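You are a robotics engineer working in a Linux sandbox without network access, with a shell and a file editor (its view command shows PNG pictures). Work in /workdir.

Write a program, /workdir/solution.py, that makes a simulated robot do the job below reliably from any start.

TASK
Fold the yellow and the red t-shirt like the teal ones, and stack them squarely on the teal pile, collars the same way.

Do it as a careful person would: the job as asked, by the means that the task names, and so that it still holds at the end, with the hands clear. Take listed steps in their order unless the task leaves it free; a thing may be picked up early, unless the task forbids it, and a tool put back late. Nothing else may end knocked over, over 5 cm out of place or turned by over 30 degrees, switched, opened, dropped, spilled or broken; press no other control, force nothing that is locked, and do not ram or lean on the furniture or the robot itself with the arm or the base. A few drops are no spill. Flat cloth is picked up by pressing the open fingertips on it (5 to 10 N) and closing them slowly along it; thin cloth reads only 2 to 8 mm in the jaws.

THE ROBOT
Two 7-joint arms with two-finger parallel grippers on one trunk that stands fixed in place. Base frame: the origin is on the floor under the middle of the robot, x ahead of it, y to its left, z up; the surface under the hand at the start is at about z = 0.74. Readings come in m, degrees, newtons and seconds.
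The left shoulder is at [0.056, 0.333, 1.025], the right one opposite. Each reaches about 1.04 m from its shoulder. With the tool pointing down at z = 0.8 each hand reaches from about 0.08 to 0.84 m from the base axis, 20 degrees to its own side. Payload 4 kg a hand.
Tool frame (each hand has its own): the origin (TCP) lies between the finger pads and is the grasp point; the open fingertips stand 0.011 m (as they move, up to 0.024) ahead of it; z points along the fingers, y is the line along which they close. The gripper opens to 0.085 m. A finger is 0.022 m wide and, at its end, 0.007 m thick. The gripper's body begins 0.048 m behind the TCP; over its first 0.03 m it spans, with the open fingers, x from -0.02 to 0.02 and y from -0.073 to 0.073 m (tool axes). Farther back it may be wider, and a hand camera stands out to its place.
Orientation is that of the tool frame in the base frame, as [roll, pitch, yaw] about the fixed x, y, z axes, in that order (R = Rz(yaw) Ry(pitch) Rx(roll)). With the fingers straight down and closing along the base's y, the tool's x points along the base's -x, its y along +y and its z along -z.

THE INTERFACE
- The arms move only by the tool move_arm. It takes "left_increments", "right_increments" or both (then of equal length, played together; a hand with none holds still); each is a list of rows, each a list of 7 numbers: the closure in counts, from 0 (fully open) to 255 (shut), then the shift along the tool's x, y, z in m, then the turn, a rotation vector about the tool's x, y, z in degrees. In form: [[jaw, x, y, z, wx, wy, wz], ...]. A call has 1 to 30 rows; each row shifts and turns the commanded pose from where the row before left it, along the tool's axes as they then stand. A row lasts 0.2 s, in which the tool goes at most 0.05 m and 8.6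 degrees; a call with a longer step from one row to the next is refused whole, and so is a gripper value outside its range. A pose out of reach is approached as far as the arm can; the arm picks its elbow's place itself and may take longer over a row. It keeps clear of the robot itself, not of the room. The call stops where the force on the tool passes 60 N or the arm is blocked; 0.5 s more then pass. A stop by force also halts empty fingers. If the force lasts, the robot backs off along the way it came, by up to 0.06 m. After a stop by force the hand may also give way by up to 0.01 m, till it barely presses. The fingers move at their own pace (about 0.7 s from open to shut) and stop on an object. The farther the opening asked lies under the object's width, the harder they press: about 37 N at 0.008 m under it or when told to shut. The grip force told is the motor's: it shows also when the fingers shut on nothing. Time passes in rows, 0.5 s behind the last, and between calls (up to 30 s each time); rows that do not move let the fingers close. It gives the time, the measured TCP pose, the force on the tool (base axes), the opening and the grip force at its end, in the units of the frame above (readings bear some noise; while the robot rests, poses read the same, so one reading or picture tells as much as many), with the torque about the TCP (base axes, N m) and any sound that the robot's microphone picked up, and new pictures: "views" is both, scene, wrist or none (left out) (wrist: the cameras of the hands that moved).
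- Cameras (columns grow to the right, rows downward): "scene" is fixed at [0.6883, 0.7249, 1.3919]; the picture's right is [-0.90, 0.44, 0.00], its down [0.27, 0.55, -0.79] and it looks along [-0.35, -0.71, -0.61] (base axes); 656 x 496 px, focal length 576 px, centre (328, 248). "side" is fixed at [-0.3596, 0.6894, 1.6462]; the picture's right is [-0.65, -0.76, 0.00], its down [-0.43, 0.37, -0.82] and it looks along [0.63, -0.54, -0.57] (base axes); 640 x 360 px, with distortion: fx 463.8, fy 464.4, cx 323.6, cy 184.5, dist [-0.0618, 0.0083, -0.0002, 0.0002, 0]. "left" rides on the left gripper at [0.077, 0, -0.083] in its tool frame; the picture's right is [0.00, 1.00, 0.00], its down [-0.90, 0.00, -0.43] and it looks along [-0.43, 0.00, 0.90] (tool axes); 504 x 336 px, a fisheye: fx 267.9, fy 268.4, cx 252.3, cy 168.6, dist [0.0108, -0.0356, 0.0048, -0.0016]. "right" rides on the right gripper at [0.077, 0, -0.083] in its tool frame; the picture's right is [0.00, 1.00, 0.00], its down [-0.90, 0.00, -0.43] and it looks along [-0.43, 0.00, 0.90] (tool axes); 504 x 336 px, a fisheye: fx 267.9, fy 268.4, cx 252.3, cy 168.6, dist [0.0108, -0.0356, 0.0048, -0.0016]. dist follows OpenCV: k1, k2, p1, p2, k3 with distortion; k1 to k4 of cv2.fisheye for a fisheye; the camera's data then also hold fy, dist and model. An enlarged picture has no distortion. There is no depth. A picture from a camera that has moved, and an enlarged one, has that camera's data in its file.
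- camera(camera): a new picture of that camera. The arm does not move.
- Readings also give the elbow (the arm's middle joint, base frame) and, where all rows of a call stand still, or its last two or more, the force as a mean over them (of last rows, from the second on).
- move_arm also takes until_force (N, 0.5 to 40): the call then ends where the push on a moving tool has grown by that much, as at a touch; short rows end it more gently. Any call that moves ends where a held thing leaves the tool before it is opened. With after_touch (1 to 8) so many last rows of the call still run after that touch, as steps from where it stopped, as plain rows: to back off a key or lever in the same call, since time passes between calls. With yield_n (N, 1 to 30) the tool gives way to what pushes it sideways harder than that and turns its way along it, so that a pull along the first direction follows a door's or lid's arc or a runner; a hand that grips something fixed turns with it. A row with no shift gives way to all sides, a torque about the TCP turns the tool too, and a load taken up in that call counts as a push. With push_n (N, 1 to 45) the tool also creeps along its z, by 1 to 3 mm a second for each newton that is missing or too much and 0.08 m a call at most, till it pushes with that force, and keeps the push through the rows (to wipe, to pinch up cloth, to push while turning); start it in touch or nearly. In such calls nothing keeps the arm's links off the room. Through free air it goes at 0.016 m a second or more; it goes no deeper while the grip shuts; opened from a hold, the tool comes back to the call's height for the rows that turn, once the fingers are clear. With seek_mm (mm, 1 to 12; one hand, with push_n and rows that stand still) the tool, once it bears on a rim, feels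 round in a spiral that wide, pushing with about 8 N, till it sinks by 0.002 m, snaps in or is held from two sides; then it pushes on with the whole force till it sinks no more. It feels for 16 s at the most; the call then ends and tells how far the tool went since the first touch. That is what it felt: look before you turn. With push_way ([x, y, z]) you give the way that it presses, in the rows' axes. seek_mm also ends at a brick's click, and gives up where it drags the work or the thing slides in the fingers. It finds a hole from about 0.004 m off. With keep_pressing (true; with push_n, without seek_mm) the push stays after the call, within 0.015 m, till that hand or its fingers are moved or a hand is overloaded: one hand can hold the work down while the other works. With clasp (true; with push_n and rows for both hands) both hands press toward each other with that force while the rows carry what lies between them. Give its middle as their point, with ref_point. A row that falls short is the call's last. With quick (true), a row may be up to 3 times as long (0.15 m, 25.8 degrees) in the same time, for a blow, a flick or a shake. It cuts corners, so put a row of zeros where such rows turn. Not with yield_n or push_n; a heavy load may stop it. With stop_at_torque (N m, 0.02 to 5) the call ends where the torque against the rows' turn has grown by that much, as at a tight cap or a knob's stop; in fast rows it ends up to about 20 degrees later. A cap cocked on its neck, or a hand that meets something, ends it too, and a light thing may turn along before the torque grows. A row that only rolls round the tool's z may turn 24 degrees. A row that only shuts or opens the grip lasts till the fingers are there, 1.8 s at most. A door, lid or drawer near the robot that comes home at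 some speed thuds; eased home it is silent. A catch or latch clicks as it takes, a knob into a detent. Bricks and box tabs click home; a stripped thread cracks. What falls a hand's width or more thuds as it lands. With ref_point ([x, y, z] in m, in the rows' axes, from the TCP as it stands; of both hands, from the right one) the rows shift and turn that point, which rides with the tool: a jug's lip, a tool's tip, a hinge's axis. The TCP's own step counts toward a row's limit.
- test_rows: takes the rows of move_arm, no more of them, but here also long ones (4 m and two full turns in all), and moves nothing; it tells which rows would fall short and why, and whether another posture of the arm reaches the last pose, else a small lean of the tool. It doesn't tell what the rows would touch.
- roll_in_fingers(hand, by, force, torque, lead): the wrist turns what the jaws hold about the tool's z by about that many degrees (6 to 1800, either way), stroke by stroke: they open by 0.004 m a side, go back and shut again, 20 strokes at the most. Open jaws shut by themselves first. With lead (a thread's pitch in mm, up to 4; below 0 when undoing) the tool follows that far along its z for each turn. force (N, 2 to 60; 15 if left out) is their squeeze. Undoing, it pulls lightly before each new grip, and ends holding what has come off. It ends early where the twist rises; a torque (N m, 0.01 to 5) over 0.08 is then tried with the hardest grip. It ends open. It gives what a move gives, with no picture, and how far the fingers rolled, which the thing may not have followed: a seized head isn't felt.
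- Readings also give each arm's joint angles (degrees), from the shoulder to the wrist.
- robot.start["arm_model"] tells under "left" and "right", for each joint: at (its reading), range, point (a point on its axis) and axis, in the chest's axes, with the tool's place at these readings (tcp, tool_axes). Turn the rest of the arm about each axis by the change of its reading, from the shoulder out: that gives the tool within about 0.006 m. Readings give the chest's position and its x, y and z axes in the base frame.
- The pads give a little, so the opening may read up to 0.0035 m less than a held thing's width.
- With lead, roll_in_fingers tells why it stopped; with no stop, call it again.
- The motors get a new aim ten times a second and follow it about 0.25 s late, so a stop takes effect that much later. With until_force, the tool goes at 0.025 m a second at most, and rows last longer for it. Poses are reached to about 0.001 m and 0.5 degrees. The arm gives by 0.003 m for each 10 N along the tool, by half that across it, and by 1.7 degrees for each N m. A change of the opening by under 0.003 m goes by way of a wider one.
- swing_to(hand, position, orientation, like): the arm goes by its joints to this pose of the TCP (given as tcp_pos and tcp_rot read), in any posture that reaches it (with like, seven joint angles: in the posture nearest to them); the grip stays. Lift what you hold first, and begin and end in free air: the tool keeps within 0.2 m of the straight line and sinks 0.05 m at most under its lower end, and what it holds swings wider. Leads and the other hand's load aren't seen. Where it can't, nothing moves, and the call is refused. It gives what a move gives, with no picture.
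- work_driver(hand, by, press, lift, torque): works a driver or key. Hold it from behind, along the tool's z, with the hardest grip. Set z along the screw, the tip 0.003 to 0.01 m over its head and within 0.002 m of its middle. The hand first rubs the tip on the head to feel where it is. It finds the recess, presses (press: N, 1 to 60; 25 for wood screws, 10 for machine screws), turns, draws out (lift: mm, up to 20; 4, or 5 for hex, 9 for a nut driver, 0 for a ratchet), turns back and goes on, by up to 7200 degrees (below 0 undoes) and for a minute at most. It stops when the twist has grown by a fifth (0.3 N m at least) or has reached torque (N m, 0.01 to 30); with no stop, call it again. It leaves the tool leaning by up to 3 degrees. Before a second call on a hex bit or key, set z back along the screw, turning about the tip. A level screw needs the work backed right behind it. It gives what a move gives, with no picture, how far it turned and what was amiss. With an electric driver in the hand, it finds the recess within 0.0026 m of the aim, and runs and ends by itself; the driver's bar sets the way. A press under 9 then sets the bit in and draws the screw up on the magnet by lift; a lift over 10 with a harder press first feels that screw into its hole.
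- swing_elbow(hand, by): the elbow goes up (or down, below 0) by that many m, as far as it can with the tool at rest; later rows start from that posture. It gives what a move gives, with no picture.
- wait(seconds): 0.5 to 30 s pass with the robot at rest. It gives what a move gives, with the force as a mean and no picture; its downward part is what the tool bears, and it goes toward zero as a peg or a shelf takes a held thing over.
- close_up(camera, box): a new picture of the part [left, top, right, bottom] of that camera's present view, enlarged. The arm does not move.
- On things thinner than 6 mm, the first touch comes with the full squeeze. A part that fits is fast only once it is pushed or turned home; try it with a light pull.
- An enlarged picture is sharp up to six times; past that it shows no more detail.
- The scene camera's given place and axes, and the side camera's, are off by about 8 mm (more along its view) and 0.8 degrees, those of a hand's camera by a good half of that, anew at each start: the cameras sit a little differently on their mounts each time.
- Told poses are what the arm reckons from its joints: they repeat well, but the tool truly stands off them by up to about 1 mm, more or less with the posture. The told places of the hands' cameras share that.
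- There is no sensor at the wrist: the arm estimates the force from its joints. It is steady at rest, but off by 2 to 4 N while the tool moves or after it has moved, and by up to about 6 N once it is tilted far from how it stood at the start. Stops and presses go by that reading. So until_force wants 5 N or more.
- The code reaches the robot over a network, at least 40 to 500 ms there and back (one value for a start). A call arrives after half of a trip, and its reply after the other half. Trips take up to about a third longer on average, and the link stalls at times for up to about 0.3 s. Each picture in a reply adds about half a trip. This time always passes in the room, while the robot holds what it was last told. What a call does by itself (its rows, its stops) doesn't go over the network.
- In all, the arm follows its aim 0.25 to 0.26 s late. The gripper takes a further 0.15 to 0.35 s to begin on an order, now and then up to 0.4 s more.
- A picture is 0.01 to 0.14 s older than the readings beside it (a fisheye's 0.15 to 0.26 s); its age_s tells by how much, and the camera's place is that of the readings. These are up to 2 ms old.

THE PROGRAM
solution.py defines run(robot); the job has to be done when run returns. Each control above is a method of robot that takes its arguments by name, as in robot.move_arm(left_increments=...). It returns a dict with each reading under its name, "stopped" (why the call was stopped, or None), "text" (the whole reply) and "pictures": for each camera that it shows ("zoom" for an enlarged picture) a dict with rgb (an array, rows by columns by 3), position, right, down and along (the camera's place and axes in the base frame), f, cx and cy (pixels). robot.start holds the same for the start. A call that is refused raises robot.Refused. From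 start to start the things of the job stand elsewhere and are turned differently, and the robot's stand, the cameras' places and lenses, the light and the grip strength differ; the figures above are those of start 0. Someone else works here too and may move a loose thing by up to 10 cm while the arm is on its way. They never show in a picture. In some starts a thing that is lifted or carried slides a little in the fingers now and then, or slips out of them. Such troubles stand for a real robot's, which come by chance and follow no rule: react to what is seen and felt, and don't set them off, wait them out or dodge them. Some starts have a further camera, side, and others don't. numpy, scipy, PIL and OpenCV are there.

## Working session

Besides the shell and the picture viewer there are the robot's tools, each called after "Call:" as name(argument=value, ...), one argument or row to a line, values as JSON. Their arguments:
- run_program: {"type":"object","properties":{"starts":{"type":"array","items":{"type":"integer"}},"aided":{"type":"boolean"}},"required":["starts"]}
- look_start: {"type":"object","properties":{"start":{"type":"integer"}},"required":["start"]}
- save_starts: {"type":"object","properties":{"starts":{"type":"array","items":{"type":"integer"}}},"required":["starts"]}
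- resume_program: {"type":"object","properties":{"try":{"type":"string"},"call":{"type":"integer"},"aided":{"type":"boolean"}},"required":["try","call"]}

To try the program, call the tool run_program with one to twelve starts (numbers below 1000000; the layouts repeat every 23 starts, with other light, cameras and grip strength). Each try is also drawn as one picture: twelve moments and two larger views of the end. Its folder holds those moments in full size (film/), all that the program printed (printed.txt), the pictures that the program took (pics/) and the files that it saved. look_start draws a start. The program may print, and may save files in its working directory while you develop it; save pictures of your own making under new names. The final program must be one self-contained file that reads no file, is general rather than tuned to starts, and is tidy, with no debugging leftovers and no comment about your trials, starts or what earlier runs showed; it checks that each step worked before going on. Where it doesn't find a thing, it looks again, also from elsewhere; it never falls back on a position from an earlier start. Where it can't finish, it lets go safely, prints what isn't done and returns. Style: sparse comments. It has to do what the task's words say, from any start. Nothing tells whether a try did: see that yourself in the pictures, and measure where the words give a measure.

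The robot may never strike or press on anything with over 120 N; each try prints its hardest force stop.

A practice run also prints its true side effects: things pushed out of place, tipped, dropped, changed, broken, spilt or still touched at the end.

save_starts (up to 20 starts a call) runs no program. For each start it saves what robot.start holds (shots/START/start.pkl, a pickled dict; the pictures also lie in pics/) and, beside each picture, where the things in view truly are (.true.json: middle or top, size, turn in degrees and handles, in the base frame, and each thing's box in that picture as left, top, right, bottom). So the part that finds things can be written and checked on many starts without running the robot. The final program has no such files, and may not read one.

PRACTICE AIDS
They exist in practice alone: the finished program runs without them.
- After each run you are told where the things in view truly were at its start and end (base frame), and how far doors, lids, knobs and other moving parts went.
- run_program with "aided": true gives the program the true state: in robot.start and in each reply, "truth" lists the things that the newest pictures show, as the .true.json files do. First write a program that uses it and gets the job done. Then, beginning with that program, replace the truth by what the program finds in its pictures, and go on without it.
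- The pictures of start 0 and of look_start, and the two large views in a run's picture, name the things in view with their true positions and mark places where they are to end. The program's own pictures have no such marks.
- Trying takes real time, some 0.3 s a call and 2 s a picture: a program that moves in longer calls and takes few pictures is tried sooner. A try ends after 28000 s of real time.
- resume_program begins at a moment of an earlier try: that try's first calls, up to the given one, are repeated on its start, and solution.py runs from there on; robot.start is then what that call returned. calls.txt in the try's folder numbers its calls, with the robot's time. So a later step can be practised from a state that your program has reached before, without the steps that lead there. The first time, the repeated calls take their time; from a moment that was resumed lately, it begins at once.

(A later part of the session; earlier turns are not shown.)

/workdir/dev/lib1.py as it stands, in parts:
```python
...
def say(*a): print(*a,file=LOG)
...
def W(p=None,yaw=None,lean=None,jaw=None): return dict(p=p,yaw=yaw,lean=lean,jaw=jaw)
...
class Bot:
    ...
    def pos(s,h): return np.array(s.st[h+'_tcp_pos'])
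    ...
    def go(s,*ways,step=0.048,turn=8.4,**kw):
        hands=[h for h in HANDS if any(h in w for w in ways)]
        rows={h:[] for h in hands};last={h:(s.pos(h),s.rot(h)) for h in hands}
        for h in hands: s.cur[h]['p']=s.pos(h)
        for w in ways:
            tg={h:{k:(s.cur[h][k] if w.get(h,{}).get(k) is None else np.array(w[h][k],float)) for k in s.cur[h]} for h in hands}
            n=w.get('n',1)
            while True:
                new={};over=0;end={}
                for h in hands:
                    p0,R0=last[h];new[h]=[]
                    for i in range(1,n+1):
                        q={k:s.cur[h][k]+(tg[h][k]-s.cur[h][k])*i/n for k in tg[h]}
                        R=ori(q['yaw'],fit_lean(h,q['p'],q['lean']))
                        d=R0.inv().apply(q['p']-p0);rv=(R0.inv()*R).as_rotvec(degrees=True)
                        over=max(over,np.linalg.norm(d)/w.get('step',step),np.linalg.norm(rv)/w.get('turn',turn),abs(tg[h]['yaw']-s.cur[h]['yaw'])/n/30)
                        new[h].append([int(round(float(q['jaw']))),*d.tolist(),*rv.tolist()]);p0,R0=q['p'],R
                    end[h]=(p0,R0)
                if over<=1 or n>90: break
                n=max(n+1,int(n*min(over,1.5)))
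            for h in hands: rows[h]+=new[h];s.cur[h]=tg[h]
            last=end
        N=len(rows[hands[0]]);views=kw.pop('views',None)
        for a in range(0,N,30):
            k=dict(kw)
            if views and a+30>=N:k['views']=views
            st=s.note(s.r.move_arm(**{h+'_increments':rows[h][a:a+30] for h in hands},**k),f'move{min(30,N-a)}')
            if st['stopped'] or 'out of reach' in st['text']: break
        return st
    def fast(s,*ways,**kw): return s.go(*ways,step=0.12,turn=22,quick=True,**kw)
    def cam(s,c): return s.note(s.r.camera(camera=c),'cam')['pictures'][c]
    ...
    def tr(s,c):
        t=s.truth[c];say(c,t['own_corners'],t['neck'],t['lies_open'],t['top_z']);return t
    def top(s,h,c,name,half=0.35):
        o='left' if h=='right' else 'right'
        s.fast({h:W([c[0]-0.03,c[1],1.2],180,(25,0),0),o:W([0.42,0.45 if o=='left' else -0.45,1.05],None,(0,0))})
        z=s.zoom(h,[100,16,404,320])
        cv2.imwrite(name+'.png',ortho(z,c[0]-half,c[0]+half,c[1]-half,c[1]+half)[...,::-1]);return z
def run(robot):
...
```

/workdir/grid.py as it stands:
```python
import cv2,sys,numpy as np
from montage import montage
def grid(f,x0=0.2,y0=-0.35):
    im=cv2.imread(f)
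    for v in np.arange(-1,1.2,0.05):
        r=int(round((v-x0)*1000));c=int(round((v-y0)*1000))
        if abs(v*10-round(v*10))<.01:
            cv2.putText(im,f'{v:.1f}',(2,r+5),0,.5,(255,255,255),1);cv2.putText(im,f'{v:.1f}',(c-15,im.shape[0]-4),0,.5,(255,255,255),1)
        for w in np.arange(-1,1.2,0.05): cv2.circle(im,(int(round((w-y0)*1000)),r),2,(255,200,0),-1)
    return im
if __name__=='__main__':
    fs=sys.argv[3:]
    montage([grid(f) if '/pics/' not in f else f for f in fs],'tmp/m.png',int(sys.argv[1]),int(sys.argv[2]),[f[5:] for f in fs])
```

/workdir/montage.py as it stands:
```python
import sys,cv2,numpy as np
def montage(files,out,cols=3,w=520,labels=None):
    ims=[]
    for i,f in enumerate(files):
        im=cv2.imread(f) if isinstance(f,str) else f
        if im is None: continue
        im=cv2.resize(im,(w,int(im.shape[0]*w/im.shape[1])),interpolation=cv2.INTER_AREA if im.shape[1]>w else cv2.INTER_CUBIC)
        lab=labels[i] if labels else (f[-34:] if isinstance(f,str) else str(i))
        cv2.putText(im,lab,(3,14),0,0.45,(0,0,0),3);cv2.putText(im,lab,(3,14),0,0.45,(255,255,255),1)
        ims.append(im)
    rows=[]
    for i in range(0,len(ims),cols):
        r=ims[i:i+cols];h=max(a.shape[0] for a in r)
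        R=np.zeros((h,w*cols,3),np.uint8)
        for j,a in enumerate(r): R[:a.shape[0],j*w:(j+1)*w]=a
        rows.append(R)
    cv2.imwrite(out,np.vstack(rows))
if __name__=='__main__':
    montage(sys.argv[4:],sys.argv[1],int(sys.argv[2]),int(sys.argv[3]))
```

View /workdir/tmp/m.png

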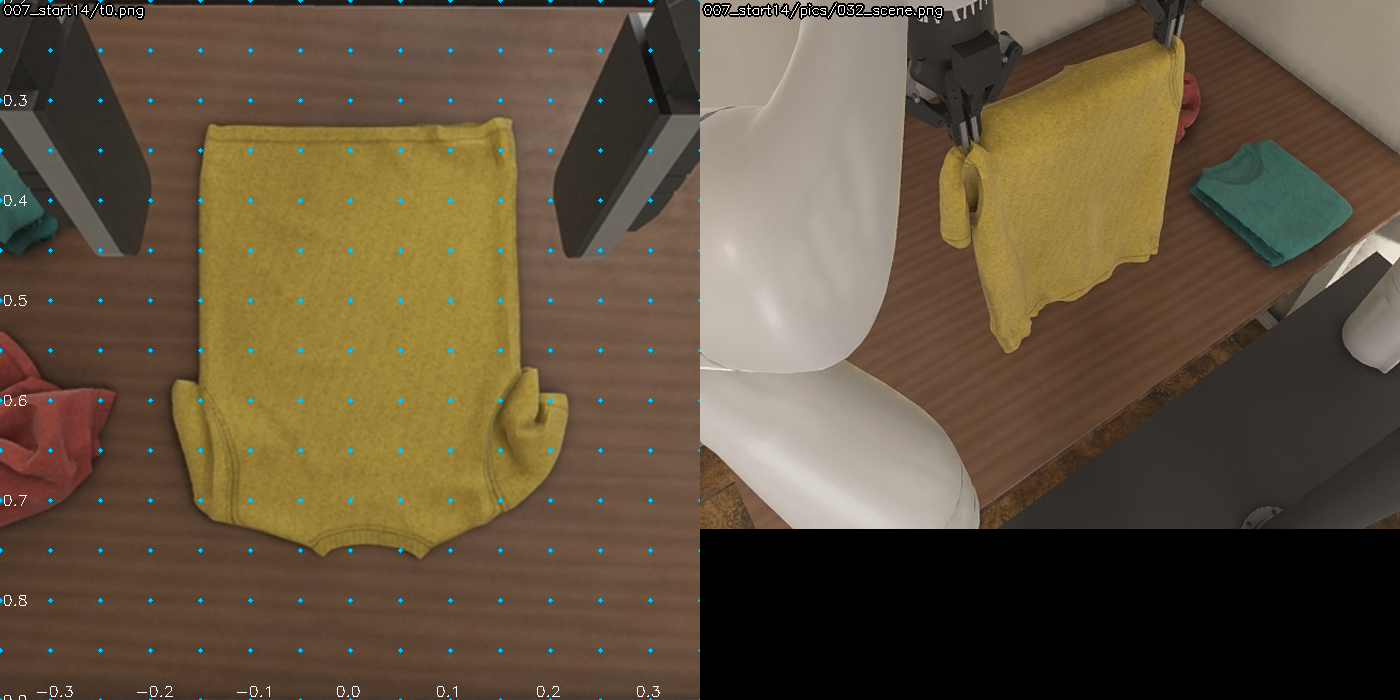

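```bash
cd /workdir
cat >> dev/lib1.py <<'E'
def two(L,R,**k): return dict(left=W(L,**k),right=W(R,**k))
def pinch(b,PL,PR,yl,yr,jaw=130,z=0.7635,ll=(0,0),lr=(0,0),views=None):
    b.fast(dict(left=W([*PL,0.87],yl,ll,jaw),right=W([*PR,0.87],yr,lr,jaw)),two([*PL,0.79],[*PR,0.79]))
    b.go(two([*PL,z],[*PR,z]),dict(n=1),two(None,None,jaw=255),views=views)
def stretch(b,d=0.08):
    L,R=b.pos('left'),b.pos('right');u=(L-R)/np.linalg.norm(L-R)
    b.go(two(L+u*d,R-u*d),until_force=5,views='scene');b.tr('yellow')
    return np.linalg.norm(b.pos('left')-b.pos('right'))
E
cat > dev/e5.py <<'E'
def main(b):
    PL=[0.345,-0.135];PR=[0.69,-0.15]
    pinch(b,PL,PR,180,180,views='wrist')
    b.go(two([*PL,0.85],[*PR,0.85]),two([0.6,0.155,1.18],[0.6,-0.155,1.18],yaw=90))
    y=stretch(b)/2-0.004
    P=lambda x,z,**k:two([x,y,z],[x,-y,z],**k)
    b.go(P(0.72,1.13),P(0.33,0.80),P(0.29,0.77),dict(n=1),P(0.29,0.77,jaw=120),P(0.28,0.86))
    b.top('left',(0.55,0),'t0');b.tr('yellow')
E
cat > show.sh <<'E'
cd /workdir; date; d=$(ls -d runs/* | tail -1); echo $d; cat $d/log.txt; tail -2 $d/calls.txt; python3 grid.py $1 $2 $(ls $d/t?.png 2>/dev/null) $(ls $d/pics/*.png | grep -v "${4:-zoom}" | tail -$3)
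E
cat dev/lib1.py dev/e5.py > solution.py
```

```text
(no output)
```

Call:
resume_program(
  try="007_start14",
  call=23,
  aided=true,
)

```text
start 14: the program crashed; ended at 75 s after 2 calls; force stops 0; side effects: none; picture: runs/008_start14/film.png
truly, at the start (base frame, m): yellow t-shirt middle [0.452, 0.307, 0.766], its own corners (two of the hem, then the upper outer ends) [[0.471, 0.307, 0.741], [0.42, 0.35, 0.741], [0.387, 0.376, 0.745], [0.539, 0.26, 0.741]], the middle of its top edge [0.413, 0.415, 0.741], 24% lying open; red t-shirt middle [0.643, -0.368, 0.766], its own corners (two of the hem, then the upper outer ends) [[0.661, -0.373, 0.741], [0.621, -0.319, 0.741], [0.595, -0.286, 0.745], [0.717, -0.434, 0.741]], the middle of its top edge [0.63, -0.254, 0.741], 24% lying open; folded teal t-shirt middle [0.335, -0.385, 0.771], turned -89.0 degrees; folded teal t-shirt middle [0.345, -0.381, 0.75], turned -91.0 degrees
truly, at the end (base frame, m): yellow t-shirt middle [0.543, 0.011, 0.745], its own corners (two of the hem, then the upper outer ends) [[0.325, -0.142, 0.747], [0.314, 0.15, 0.751], [0.603, 0.211, 0.741], [0.639, -0.116, 0.741]], the middle of its top edge [0.737, 0.018, 0.742], 89% lying open; red t-shirt middle [0.643, -0.368, 0.766], its own corners (two of the hem, then the upper outer ends) [[0.661, -0.373, 0.741], [0.621, -0.319, 0.741], [0.595, -0.286, 0.745], [0.717, -0.434, 0.741]], the middle of its top edge [0.63, -0.254, 0.741], 24% lying open; folded teal t-shirt middle [0.335, -0.385, 0.771], turned -89.0 degrees; folded teal t-shirt middle [0.345, -0.381, 0.75], turned -91.0 degrees
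Traceback (most recent call last):
  File "solution.py", line 103, in run
    try: main(b)
         ~~~~^^^
  File "solution.py", line 115, in main
    pinch(b,PL,PR,180,180,views='wrist')
    ~~~~~^^^^^^^^^^^^^^^^^^^^^^^^^^^^^^^
  File "solution.py", line 108, in pinch
    b.go(two([*PL,z],[*PR,z]),dict(n=1),two(None,None,jaw=255),views=views)
    ~~~~^^^^^^^^^^^^^^^^^^^^^^^^^^^^^^^^^^^^^^^^^^^^^^^^^^^^^^^^^^^^^^^^^^^
  File "solution.py", line 87, in go
    st=s.note(s.r.move_arm(**{h+'_increments':rows[h][a:a+30] for h in hands},**k),f'move{min(30,N-a)}')
              ~~~~~~~~~~~~^^^^^^^^^^^^^^^^^^^^^^^^^^^^^^^^^^^^^^^^^^^^^^^^^^^^^^^^
Refused: row 1 steps farther than a row can; nothing moved
```

```bash
bash /workdir/show.sh 4 480 3
```

```text
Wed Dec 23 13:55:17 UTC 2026
runs/008_start14
[0] start t=72.3 real=0 l [5.200e-01 1.000e-03 1.198e+00] w0.0851 F[1 1 3] r [ 0.421 -0.45   1.048] w0.0448 F[0 1 0]
[1] move5 t=74.8 real=2 l [ 0.411 -0.084  0.996] w0.0520 F[1 1 1] r [ 0.622 -0.225  0.915] w0.0425 F[-1  0  0] left hand out of reach, approached as far as the arm can: row 3 (row 3: the arm would meet the other arm; short by 0.051 m and 3.0 degrees) the right forearm leant on something, up to 9 N
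23 72.3 s move_arm
24 74.8 s move_armls: cannot access 'runs/008_start14/pics/*.png': No such file or directory
Traceback (most recent call last):
  File "/workdir/grid.py", line 13, in <module>
    montage([grid(f) if '/pics/' not in f else f for f in fs],'tmp/m.png',int(sys.argv[1]),int(sys.argv[2]),[f[5:] for f in fs])
    ~~~~~~~^^^^^^^^^^^^^^^^^^^^^^^^^^^^^^^^^^^^^^^^^^^^^^^^^^^^^^^^^^^^^^^^^^^^^^^^^^^^^^^^^^^^^^^^^^^^^^^^^^^^^^^^^^^^^^^^^^^^^
  File "/workdir/montage.py", line 17, in montage
    cv2.imwrite(out,np.vstack(rows))
                    ~~~~~~~~~^^^^^^
ValueError: need at least one array to concatenate
```

View /workdir/tmp/m.png

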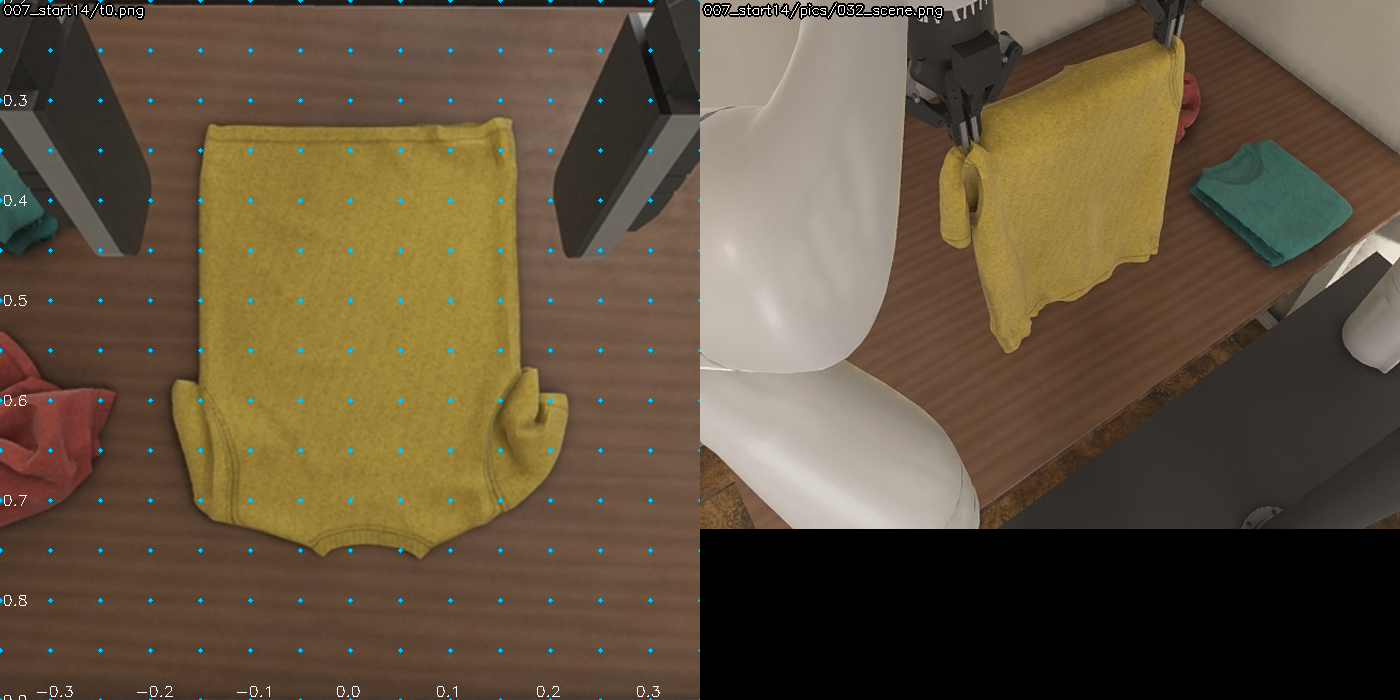

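```bash
cd /workdir; cat > tmp/sw.py <<'E'
import pickle,sys,numpy as np
from scipy.spatial.transform import Rotation as Rot
SH={'left':np.array([0.06,0.33,1.025]),'right':np.array([0.06,-0.33,1.025])}
for r in sys.argv[1:]:
    for st in pickle.load(open(f'runs/{r}/log.pkl','rb')):
        if 'left_tcp_pos' not in st: continue
        o=[]
        for h in SH:
            p=np.array(st[h+'_tcp_pos']);z=Rot.from_euler('xyz',st[h+'_tcp_rot'],degrees=True).apply([0,0,1])
            w=p-0.31*z-SH[h];u=w/np.linalg.norm(w);up=np.array([0,0,1.])-u*u[2];up/=np.linalg.norm(up);e=np.array(st[h+'_elbow'])-SH[h]
            o.append(f"{p.round(2)} sw {np.degrees(np.arctan2(e@np.cross(up,u),e@up)):4.0f} q {np.round(st[h+'_joint angles']).astype(int)}")
        print(*o)
E
python3 tmp/sw.py 005_start14 006_start14 007_start14 008_start14; python3 montage.py tmp/m.png 2 656 runs/008_start14/film/11*.png runs/005_start14/film/02*.png
```

```text
[0.47 0.27 1.06] sw   25 q [-28  23 -54  85  19  82 154] [ 0.44 -0.12  1.1 ] sw  -15 q [  6  20 -32  75  10  88 142]
[0.39 0.4  0.77] sw    9 q [-22  34 -14 127  22  21  60] [0.55 0.27 0.78] sw    7 q [ 56  60  10  67 -16  24   8]
[0.39 0.4  0.77] sw    9 q [-22  35 -13 127  23  19  60] [0.55 0.27 0.77] sw    6 q [ 55  61   9  67 -16  22   8]
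[0.66 0.16 1.27] sw   15 q [ 14  29 -17  36  21  89 -22] [ 0.66 -0.09  1.27] sw   22 q [ 36  35  32  24 -11  95 -17]
[0.38 0.16 0.84] sw    9 q [  30   24  -18  144  108   29 -149] [ 0.35 -0.1   0.82] sw   19 q [ 88  32  40 140 -49  -6  -6]
[0.38 0.15 0.84] sw    9 q [  30   24  -19  143  109   29 -149] [ 0.36 -0.09  0.83] sw   18 q [ 87  31  39 139 -49  -6  -6]
[0.38 0.15 0.84] sw    9 q [  30   24  -19  143  109   29 -149] [ 0.36 -0.09  0.83] sw   18 q [ 87  31  39 139 -49  -6  -6]
[0.42 0.19 0.95] sw   17 q [ -9  22 -41 105  17  60 -39] [ 0.41 -0.17  0.94] sw   14 q [ 55  20  40 108 -15  58  -8]
[ 0.52 -0.    1.2 ] sw   23 q [ 26  26 -37  55  36  89 -54] [ 0.42 -0.45  1.05] sw   13 q [ 23  13  52  96 -10  76  31]
[0.6  0.09 0.78] sw   29 q [  9  59 -33  71  32  60 -45] [ 0.54 -0.11  0.78] sw   28 q [ 46  52  38  89 -37  53   4]
[0.6  0.08 0.76] sw   29 q [ 10  60 -32  71  33  58 -46] [ 0.54 -0.11  0.76] sw   27 q [ 45  53  36  89 -38  50   5]
[0.6  0.08 0.77] sw   29 q [  9  60 -32  71  32  58 -45] [ 0.54 -0.11  0.77] sw   28 q [ 46  53  37  89 -37  51   4]
[0.6  0.11 1.15] sw   32 q [ 14  43 -35  30  25 108 -31] [ 0.6  -0.11  1.15] sw   31 q [ 34  41  42  32 -29 109 -12]
[0.6  0.12 1.15] sw   32 q [ 12  42 -35  31  24 108 -30] [ 0.6  -0.12  1.15] sw   30 q [ 33  41  41  32 -28 109 -10]
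[0.35 0.12 0.78] sw   16 q [ 18  37 -26 122  34  28 -70] [ 0.35 -0.12  0.78] sw   17 q [ 59  37  31 124 -39  30   3]
[0.35 0.12 0.86] sw   19 q [  9  28 -37 117  25  43 -61] [ 0.35 -0.12  0.86] sw   18 q [ 68  27  42 119 -26  44  -9]
[0.52 0.   1.2 ] sw   23 q [ 26  26 -37  54  36  90 -54] [ 0.42 -0.45  1.05] sw   17 q [ 28  15  60  96 -13  77  34]
[0.52 0.   1.2 ] sw   23 q [ 26  26 -37  54  36  90 -54] [ 0.42 -0.45  1.05] sw   17 q [ 28  15  60  96 -13  77  34]
[0.64 0.15 0.78] sw   28 q [  3  59 -31  69  31  60 -37] [ 0.65 -0.1   0.78] sw   38 q [ 39  64  44  62 -42  69   2]
[0.4  0.11 1.18] sw   18 q [  6  17 -41  66  12 101 -43] [ 0.4  -0.11  1.18] sw   21 q [ 72  16  59  69 -14 101 -18]
[0.4  0.13 1.18] sw   17 q [  1  16 -43  68  11 100 -41] [ 0.4  -0.13  1.18] sw   20 q [ 71  15  58  70 -14 101 -16]
[0.7  0.13 0.86] sw   29 q [  9  63 -29  41  26  80 -28] [ 0.7  -0.13  0.86] sw   37 q [ 31  63  43  43 -38  83  -3]
[0.52 0.   1.2 ] sw   20 q [ 28  25 -32  55  34  88 -53] [ 0.42 -0.45  1.05] sw   17 q [ 27  15  59  96 -13  77  34]
[0.52 0.   1.2 ] sw   20 q [ 28  25 -32  55  34  88 -53] [ 0.42 -0.45  1.05] sw   17 q [ 27  15  59  96 -13  77  34]
[ 0.41 -0.08  1.  ] sw   21 q [ 35  34 -33  76  28  72 -71] [ 0.62 -0.22  0.91] sw   24 q [ 28  44  35  71 -25  72   7]
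```

View /workdir/tmp/m.png

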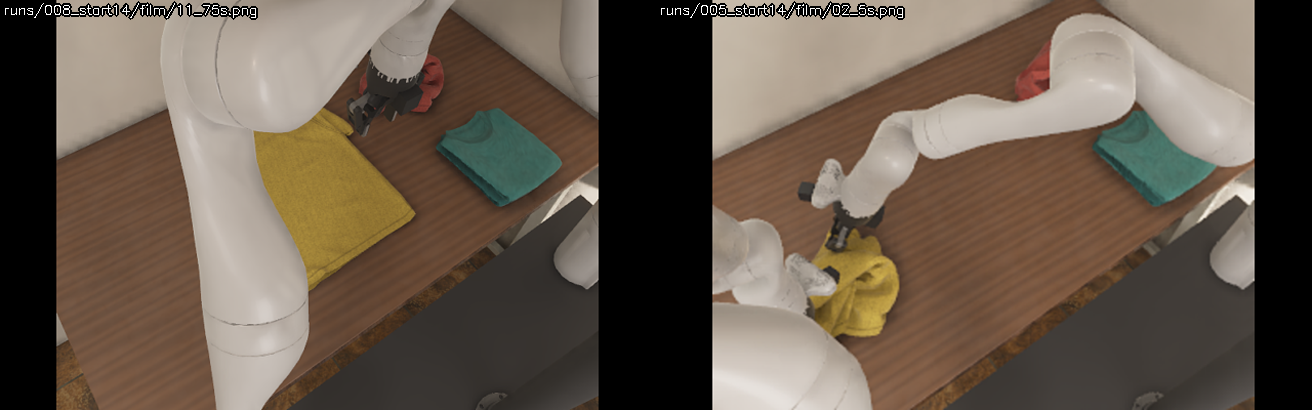

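```bash
cd /workdir; python3 - <<'E'
s=open('dev/lib1.py').read()
s=s.replace("""            if st['stopped'] or 'out of reach' in st['text']: break
""","""            if 'out of reach' in st['text']: raise RuntimeError('reach')
            if st['stopped']: break
""")
s+='''
def frame(b,c='yellow'):
    t=b.tr(c);oc=np.array(t['own_corners'])[:,:2];o=(oc[0]+oc[1])/2
    u=np.array(t['neck'][:2])-o;u/=np.linalg.norm(u);v=np.array([u[1],-u[0]])
    return lambda a,c:o+a*u+c*v
'''
open('dev/lib1.py','w').write(s)
E
cat > dev/e5.py <<'E'
def main(b):
    PR=[0.345,0.15];PL=[0.69,0.17]
    pinch(b,PL,PR,180,180,views='wrist')
    b.go(two([*PL,0.85],[*PR,0.85]),two([0.6,0.155,1.18],[0.6,-0.155,1.18],yaw=270))
    y=stretch(b)/2-0.004
    P=lambda x,z,**k:two([x,y,z],[x,-y,z],**k)
    b.go(P(0.72,1.13),P(0.33,0.80),P(0.29,0.77),dict(n=1),P(0.29,0.77,jaw=120),P(0.28,0.86))
    b.top('left',(0.55,0),'t0');F=frame(b)
    PR=F(0.02,0.145);PL=F(0.33,0.215)
    pinch(b,PL,PR,270,270,views='wrist')
    b.go(two([*PL,0.85],[*PR,0.85]),two([0.36,0.145,1.25],[0.36,-0.145,1.2]))
    y=stretch(b)/2-0.008
    P=lambda x,z,dx,dz,**k:two([x+dx,y,z+dz],[x,-y,z],**k)
    b.go(P(0.27,1.12,0,0.06),P(0.60,0.80,0.05,0.02),P(0.64,0.77,0.07,0),dict(n=1),P(0.64,0.77,0.07,0,jaw=120),P(0.65,0.86,0.07,0))
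    b.top('left',(0.55,0),'t1');F=frame(b)
E
cat dev/lib1.py dev/e5.py > solution.py
```

```text
(no output)
```

Call:
resume_program(
  try="007_start14",
  call=23,
  aided=true,
)

```text
start 14: the program ran to its end; ended at 118 s after 14 calls; force stops 0; side effects: none; picture: runs/009_start14/film.png
truly, at the start (base frame, m): yellow t-shirt middle [0.452, 0.307, 0.766], its own corners (two of the hem, then the upper outer ends) [[0.471, 0.307, 0.741], [0.42, 0.35, 0.741], [0.387, 0.376, 0.745], [0.539, 0.26, 0.741]], the middle of its top edge [0.413, 0.415, 0.741], 24% lying open; red t-shirt middle [0.643, -0.368, 0.766], its own corners (two of the hem, then the upper outer ends) [[0.661, -0.373, 0.741], [0.621, -0.319, 0.741], [0.595, -0.286, 0.745], [0.717, -0.434, 0.741]], the middle of its top edge [0.63, -0.254, 0.741], 24% lying open; folded teal t-shirt middle [0.335, -0.385, 0.771], turned -89.0 degrees; folded teal t-shirt middle [0.345, -0.381, 0.75], turned -91.0 degrees
truly, at the end (base frame, m): yellow t-shirt middle [0.524, 0.033, 0.746], its own corners (two of the hem, then the upper outer ends) [[0.643, -0.179, 0.745], [0.362, -0.167, 0.75], [0.388, 0.098, 0.741], [0.726, 0.152, 0.742]], the middle of its top edge [0.505, 0.216, 0.742], 86% lying open; red t-shirt middle [0.643, -0.368, 0.766], its own corners (two of the hem, then the upper outer ends) [[0.661, -0.373, 0.741], [0.621, -0.319, 0.741], [0.595, -0.286, 0.745], [0.717, -0.434, 0.741]], the middle of its top edge [0.63, -0.254, 0.741], 24% lying open; folded teal t-shirt middle [0.335, -0.385, 0.771], turned -89.0 degrees; folded teal t-shirt middle [0.345, -0.381, 0.75], turned -91.0 degrees
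```

```bash
bash /workdir/show.sh 4 480 6
```

```text
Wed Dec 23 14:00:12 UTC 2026
runs/009_start14
[0] start t=72.3 real=0 l [5.200e-01 1.000e-03 1.198e+00] w0.0851 F[1 1 3] r [ 0.421 -0.45   1.048] w0.0448 F[0 1 0]
[1] move7 t=75.3 real=2 l [0.692 0.17  0.791] w0.0416 F[3 0 1] r [0.344 0.149 0.791] w0.0416 F[-1  1  0]
[2] move3 t=77.8 real=16 l [0.69  0.168 0.766] w0.0023 F[1 0 6] r [0.346 0.15  0.766] w0.0029 F[0 0 6]
[3] move15 t=82.2 real=40 l [0.602 0.154 1.178] w0.0020 F[ 2 -1  1] r [ 0.599 -0.156  1.175] w0.0029 F[0 0 1]
[4] move2 t=84.8 real=56 l [0.602 0.193 1.178] w0.0020 F[ 1 -2 -1] r [ 0.599 -0.195  1.175] w0.0029 F[0 3 1] stopped in row 2 (left hand): the force on the tool changed by as much as was asked; the commanded pose now lies on the row's line, as far along as th
yellow [[0.604, -0.209, 0.869], [0.593, -0.216, 1.168], [0.582, 0.136, 1.1], [0.615, 0.112, 0.775]] [0.587, 0.2, 1.012] 0.11 1.17
[5] move22 t=91.3 real=92 l [0.281 0.192 0.86 ] w0.0448 F[1 0 0] r [ 0.28  -0.192  0.86 ] w0.0448 F[0 0 0]
[6] move5 t=93.6 real=95 l [5.190e-01 1.000e-03 1.201e+00] w0.0851 F[1 0 0] r [ 0.419 -0.452  1.05 ] w0.0448 F[-1  1  1]
yellow [[0.57, -0.222, 0.743], [0.271, -0.225, 0.752], [0.317, 0.099, 0.741], [0.66, 0.114, 0.745]] [0.412, 0.194, 0.742] 0.9 0.759
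[8] move6 t=96.4 real=100 l [0.631 0.109 0.792] w0.0416 F[ 3  0 -2] r [ 0.565 -0.202  0.79 ] w0.0419 F[-1  0  0]
[9] move3 t=102.7 real=147 l [0.629 0.111 0.766] w0.0040 F[1 0 6] r [ 0.565 -0.2    0.766] w0.0032 F[-1  2  6]
[10] move13 t=106.7 real=168 l [0.363 0.146 1.247] w0.0036 F[ 1 -1  0] r [ 0.363 -0.144  1.197] w0.0032 F[-1  1  1]
[11] move2 t=109.0 real=178 l [0.363 0.178 1.253] w0.0036 F[ 2 -3  0] r [ 0.363 -0.176  1.191] w0.0032 F[0 3 1] stopped in row 2 (left hand): the force on the tool changed by as much as was asked; the commanded pose now lies on the row's line, as far along as th
yellow [[0.364, -0.196, 1.167], [0.38, -0.168, 0.882], [0.384, 0.081, 0.813], [0.373, 0.18, 1.225]] [0.349, 0.197, 1.017] 0.13 1.243
[12] move20 t=115.3 real=205 l [0.721 0.178 0.862] w0.0448 F[2 0 0] r [ 0.65  -0.173  0.861] w0.0452 F[-1  0  1]
[13] move5 t=117.8 real=208 l [ 5.22e-01 -1.00e-03  1.20e+00] w0.0851 F[1 0 0] r [ 0.421 -0.45   1.05 ] w0.0452 F[-2  1  0]
yellow [[0.643, -0.179, 0.745], [0.362, -0.167, 0.75], [0.388, 0.098, 0.741], [0.726, 0.152, 0.742]] [0.505, 0.216, 0.742] 0.86 0.775
36 117.8 s move_arm
37 117.8 s close_up
```

View /workdir/tmp/m.png

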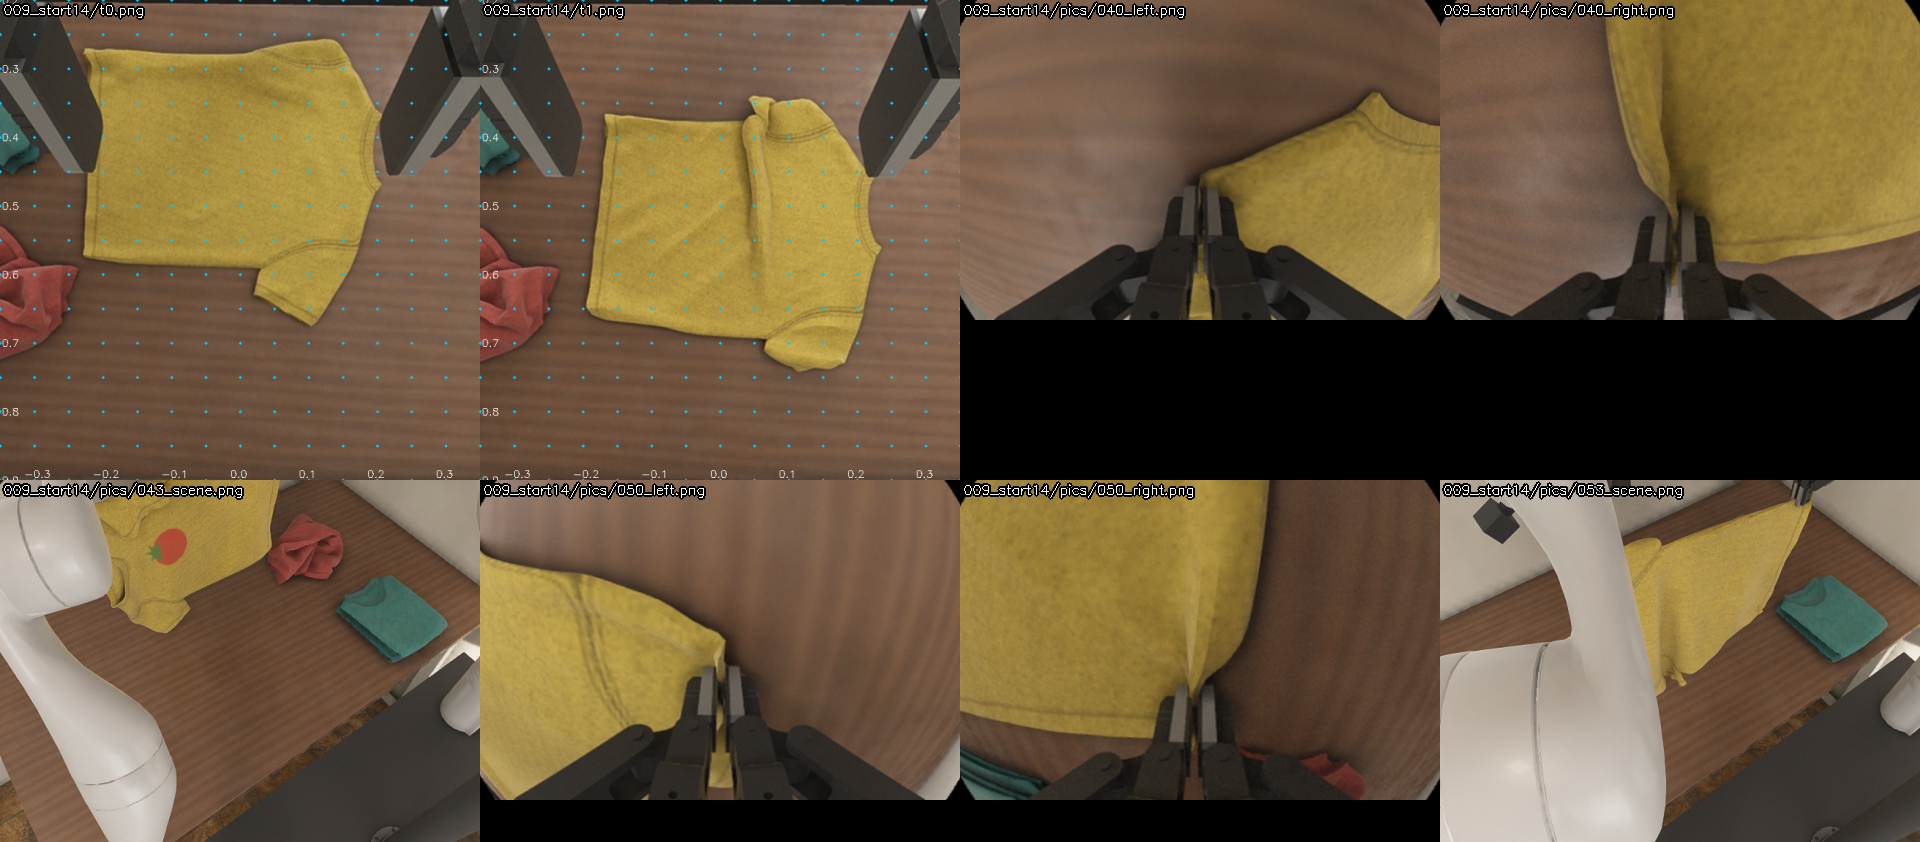

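```bash
cd /workdir
cat > dev/e6.py <<'E'
def main(b):
    b.cam('left');F=frame(b)
    P=lambda vl,zl,vr,zr,**k:two([*F(0.33,vl),zl],[*F(0.018,vr),zr],**k)
    b.fast(P(0.222,0.87,0.15,0.87,yaw=270,lean=(0,0),jaw=140),P(0.222,0.79,0.15,0.79))
    b.go(P(0.222,0.7635,0.15,0.7635),dict(n=1),dict(P(0.205,0.7635,0.133,0.7635,jaw=255),n=3),dict(n=2),views='both')
    b.go(P(0.17,0.83,0.115,0.80),P(0.09,0.865,0.085,0.81,lean=(15,0)),P(0.01,0.83,0.055,0.80,lean=(30,0)),P(-0.03,0.78,0.04,0.778,lean=(35,0)),views='both')
    b.go(two(None,None,jaw=170),P(-0.06,0.785,0.01,0.783),P(-0.07,0.86,0,0.86))
    b.top('left',(0.55,0),'t0');b.tr('yellow')
    Q=lambda v,z,**k:dict(left=W([*F(0.378,v),z],**k))
    b.fast(Q(-0.14,0.87,yaw=270,lean=(0,0),jaw=140),Q(-0.14,0.79))
    b.go(Q(-0.14,0.7635),dict(n=1),Q(-0.14,0.7635,jaw=255),Q(-0.11,0.89),Q(-0.10,0.90),dict(n=1),views='both')
    b.go(Q(-0.10,0.87),Q(-0.06,0.81),Q(-0.06,0.78),Q(-0.06,0.78,jaw=150),Q(-0.06,0.87))
    b.top('left',(0.55,0),'t1');b.tr('yellow')
E
cat dev/lib1.py dev/e6.py > solution.py; sed -n 28,31p runs/009_start14/calls.txt
```

```text
28 91.3 s move_arm
29 93.6 s move_arm
30 93.6 s close_up
31 96.4 s move_arm
```

Call:
resume_program(
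  try="009_start14",
  call=29,
  aided=true,
)

```text
start 14: the program ran to its end; ended at 119 s after 12 calls; force stops 0; side effects: none; picture: runs/010_start14/film.png
truly, at the start (base frame, m): yellow t-shirt middle [0.452, 0.307, 0.766], its own corners (two of the hem, then the upper outer ends) [[0.471, 0.307, 0.741], [0.42, 0.35, 0.741], [0.387, 0.376, 0.745], [0.539, 0.26, 0.741]], the middle of its top edge [0.413, 0.415, 0.741], 24% lying open; red t-shirt middle [0.643, -0.368, 0.766], its own corners (two of the hem, then the upper outer ends) [[0.661, -0.373, 0.741], [0.621, -0.319, 0.741], [0.595, -0.286, 0.745], [0.717, -0.434, 0.741]], the middle of its top edge [0.63, -0.254, 0.741], 24% lying open; folded teal t-shirt middle [0.335, -0.385, 0.771], turned -89.0 degrees; folded teal t-shirt middle [0.345, -0.381, 0.75], turned -91.0 degrees
truly, at the end (base frame, m): yellow t-shirt middle [0.376, 0.018, 0.748], its own corners (two of the hem, then the upper outer ends) [[0.442, -0.202, 0.757], [0.258, -0.195, 0.755], [0.294, 0.144, 0.741], [0.351, 0.112, 0.758]], the middle of its top edge [0.359, 0.204, 0.742], 59% lying open; red t-shirt middle [0.643, -0.368, 0.766], its own corners (two of the hem, then the upper outer ends) [[0.661, -0.373, 0.741], [0.621, -0.319, 0.741], [0.595, -0.286, 0.745], [0.717, -0.434, 0.741]], the middle of its top edge [0.63, -0.254, 0.741], 24% lying open; folded teal t-shirt middle [0.335, -0.385, 0.771], turned -89.0 degrees; folded teal t-shirt middle [0.345, -0.381, 0.75], turned -91.0 degrees
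```

```bash
bash /workdir/show.sh 4 480 8
```

```text
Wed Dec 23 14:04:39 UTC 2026
runs/010_start14
[0] start t=93.6 real=0 l [0.519 0.    1.201] w0.0851 F[1 0 0] r [ 0.419 -0.451  1.05 ] w0.0448 F[-1  1  1]
yellow [[0.57, -0.222, 0.743], [0.271, -0.225, 0.752], [0.317, 0.099, 0.741], [0.66, 0.114, 0.745]] [0.412, 0.194, 0.742] 0.9 0.759
[2] move6 t=96.4 real=3 l [0.638 0.11  0.791] w0.0383 F[ 3  1 -2] r [ 0.57  -0.203  0.789] w0.0389 F[-1  0  1]
[3] move7 t=99.0 real=19 l [0.62  0.11  0.766] w0.0032 F[ 1 -1  7] r [ 0.554 -0.202  0.766] w0.0029 F[1 1 7]
[4] move8 t=102.2 real=49 l [0.383 0.107 0.778] w0.0032 F[0 1 1] r [ 0.458 -0.205  0.776] w0.0029 F[0 0 2]
[5] move4 t=104.1 real=62 l [0.343 0.104 0.859] w0.0284 F[1 1 1] r [ 0.421 -0.205  0.86 ] w0.0281 F[0 0 1]
[6] move5 t=107.8 real=68 l [ 5.180e-01 -1.000e-03  1.203e+00] w0.0851 F[0 0 0] r [ 0.42  -0.451  1.05 ] w0.0281 F[-1  1  2]
yellow [[0.456, -0.227, 0.757], [0.273, -0.228, 0.753], [0.317, 0.099, 0.741], [0.388, 0.102, 0.759]] [0.411, 0.195, 0.742] 0.65 0.768
[8] move6 t=110.5 real=71 l [0.272 0.153 0.789] w0.0389 F[1 0 1] r [ 0.42  -0.451  1.05 ] w0.0281 F[0 0 1]
[9] move8 t=113.7 real=90 l [0.314 0.152 0.9  ] w0.0023 F[2 1 1] r [ 0.42 -0.45  1.05] w0.0281 F[-1  0  1]
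[10] move7 t=117.1 real=108 l [0.354 0.153 0.869] w0.0353 F[1 0 0] r [ 0.42  -0.451  1.05 ] w0.0281 F[-1  0  1]
[11] move5 t=118.9 real=110 l [ 0.518 -0.     1.201] w0.0848 F[ 0  2 -1] r [ 0.42 -0.45  1.05] w0.0281 F[-2  0  0]
yellow [[0.442, -0.202, 0.757], [0.258, -0.195, 0.755], [0.294, 0.144, 0.741], [0.351, 0.112, 0.758]] [0.359, 0.204, 0.742] 0.59 0.784
40 118.9 s move_arm
41 119.0 s close_up
```

View /workdir/tmp/m.png

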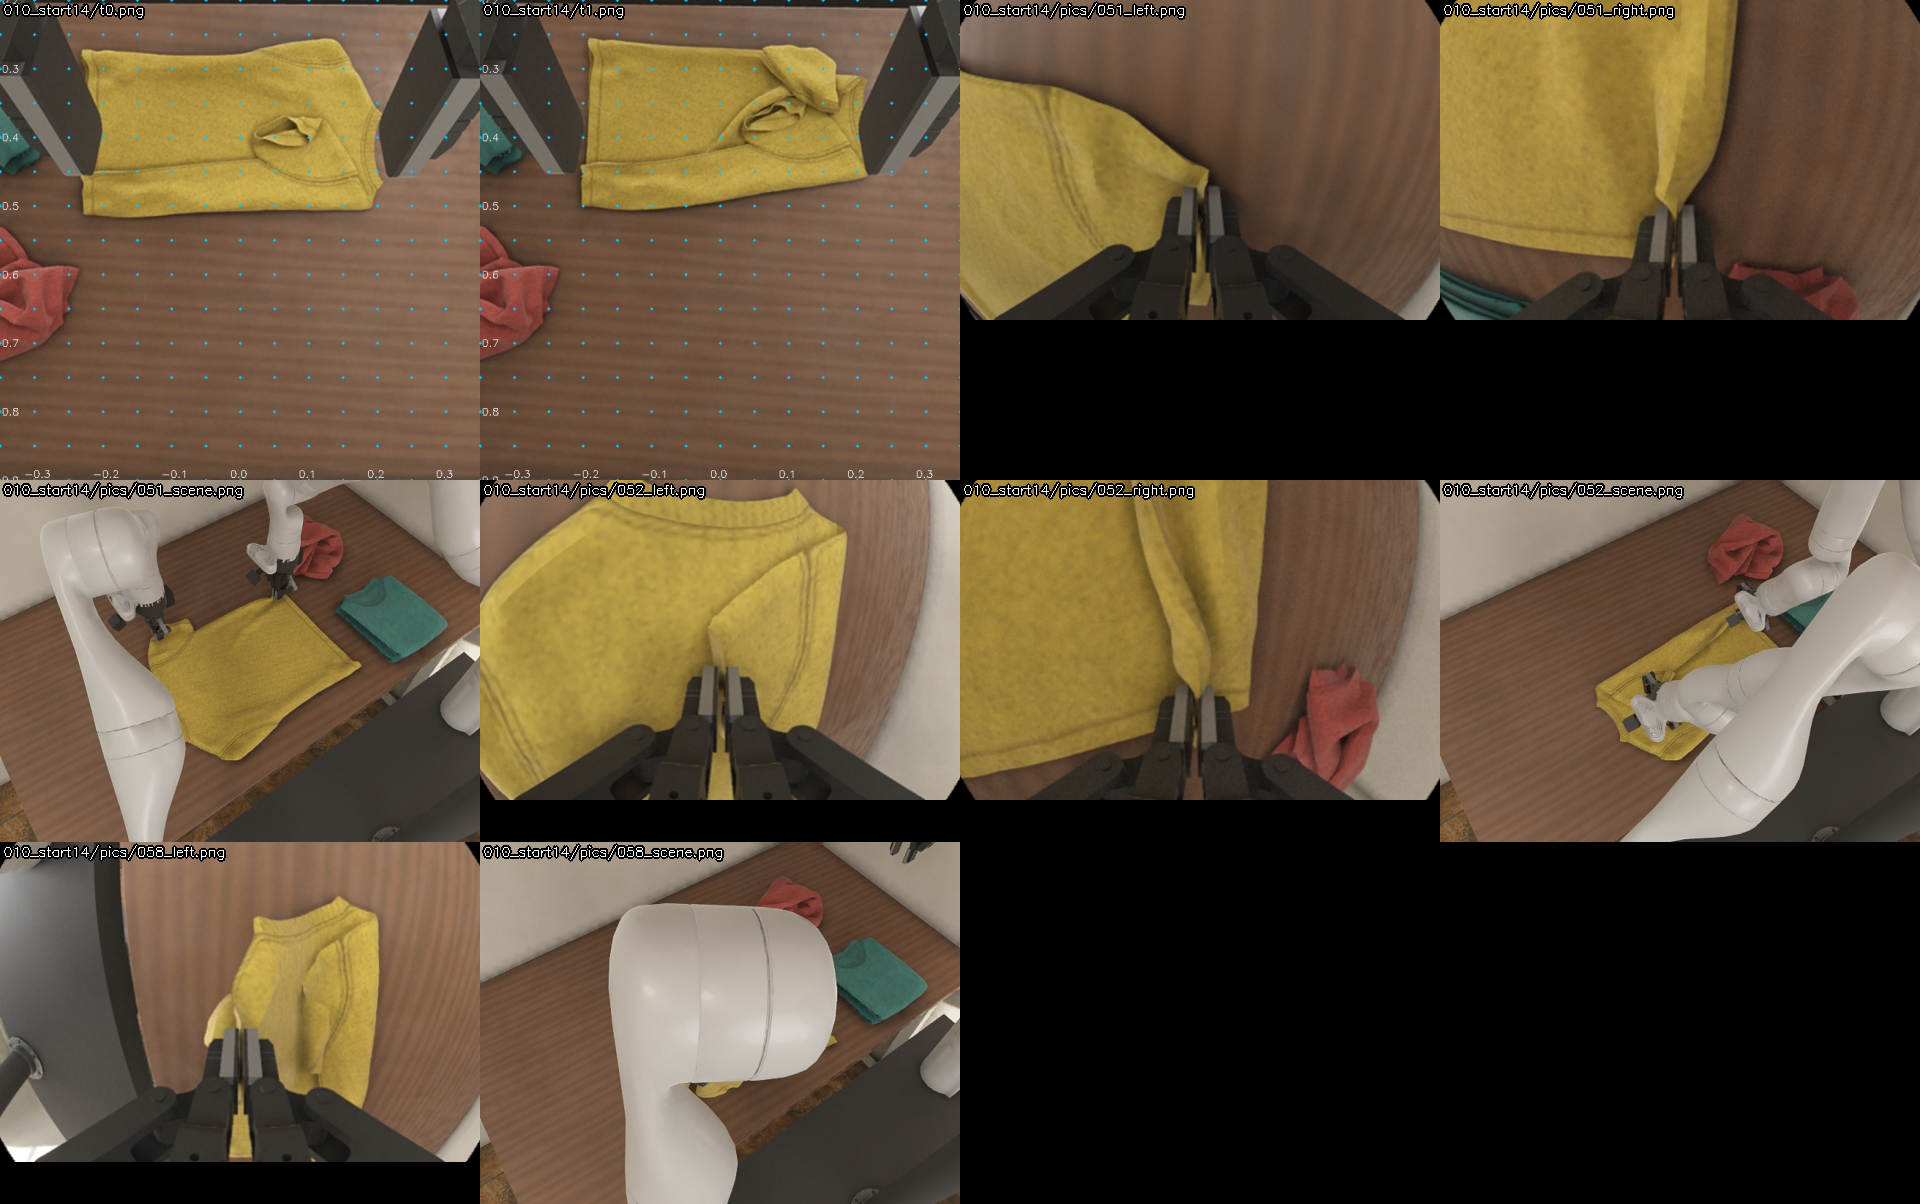

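```bash
cd /workdir; ls runs
sed -n 30,41p runs/010_start14/calls.txt
```

```text
003_start0
004_start0
005_start0
005_start14
005_start21
005_start7
006_start14
007_start14
008_start14
009_start14
010_start14
30 93.6 s camera
31 96.4 s move_arm
32 99.0 s move_arm
33 102.2 s move_arm
34 104.1 s move_arm
35 107.8 s move_arm
36 107.8 s close_up
37 110.5 s move_arm
38 113.7 s move_arm
39 117.1 s move_arm
40 118.9 s move_arm
41 119.0 s close_up
```

```bash
cd /workdir; cat > dev/e7.py <<'E'
def main(b):
    o=np.array([0.4205,-0.2235]);u=np.array([0.412,0.194])-o;u/=np.linalg.norm(u);v=-np.array([u[1],-u[0]]);F=lambda a,c:o+a*u+c*v
    P=lambda vl,zl,vr,zr,**k:two([*F(0.375,vl),zl],[*F(0.018,vr),zr],**k)
    b.fast(P(0.14,0.87,0.145,0.87,yaw=270,lean=(0,0),jaw=140),P(0.14,0.79,0.145,0.79))
    b.go(P(0.14,0.7635,0.145,0.7635),dict(n=1),dict(P(0.125,0.7635,0.128,0.7635,jaw=255),n=3),dict(n=2),P(0.09,0.82,0.09,0.82),P(0.06,0.87,0.06,0.87),P(0.11,0.85,0.11,0.85),views='both')
    b.go(P(0.06,0.79,0.08,0.80),P(0.05,0.775,0.08,0.79),dict(left=W(jaw=140)),P(0.05,0.92,0.08,0.79),views='both')
    t=b.tr('yellow');T=np.array(t['own_corners'][2][:2]);T=T-0.012*u-0.014*v
    L=lambda p,z,**k:dict(left=W([*p,z],**k))
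    b.go(L(T,0.80),L(T,0.7635),dict(n=1),dict(L(T-0.017*v,0.7635,jaw=255),n=3),dict(n=2),views='both')
    t=b.tr('yellow');sh=(np.array(t['neck'][:2])-[0.411,0.195])@v;say(sh);o=o+sh*v
    P=lambda vl,zl,vr,zr,**k:two([*F(0.33,vl),zl],[*F(0.018,vr),zr],**k)
    b.go(P(0.17,0.83,0.115,0.80),P(0.09,0.865,0.085,0.81,lean=(-15,0)),P(0.01,0.83,0.055,0.80,lean=(-30,0)),P(-0.035,0.785,0.04,0.778,lean=(-35,0)),two(None,None,jaw=170),P(-0.065,0.785,0.01,0.783),P(-0.07,0.86,0,0.86))
    b.top('left',(0.5,0),'t0');b.tr('yellow')
E
sed -i 's/W(\[c\[0\]-0.03,c\[1\],1.2\]/W([c[0]-0.15,c[1],1.25]/; s/ortho(z,c\[0\]-half,c\[0\]+half,c\[1\]-half,c\[1\]+half)/ortho(z,0.2,0.9,c[1]-half,c[1]+half)/' dev/lib1.py
cat dev/lib1.py dev/e7.py > solution.py
```

```text
(no output)
```

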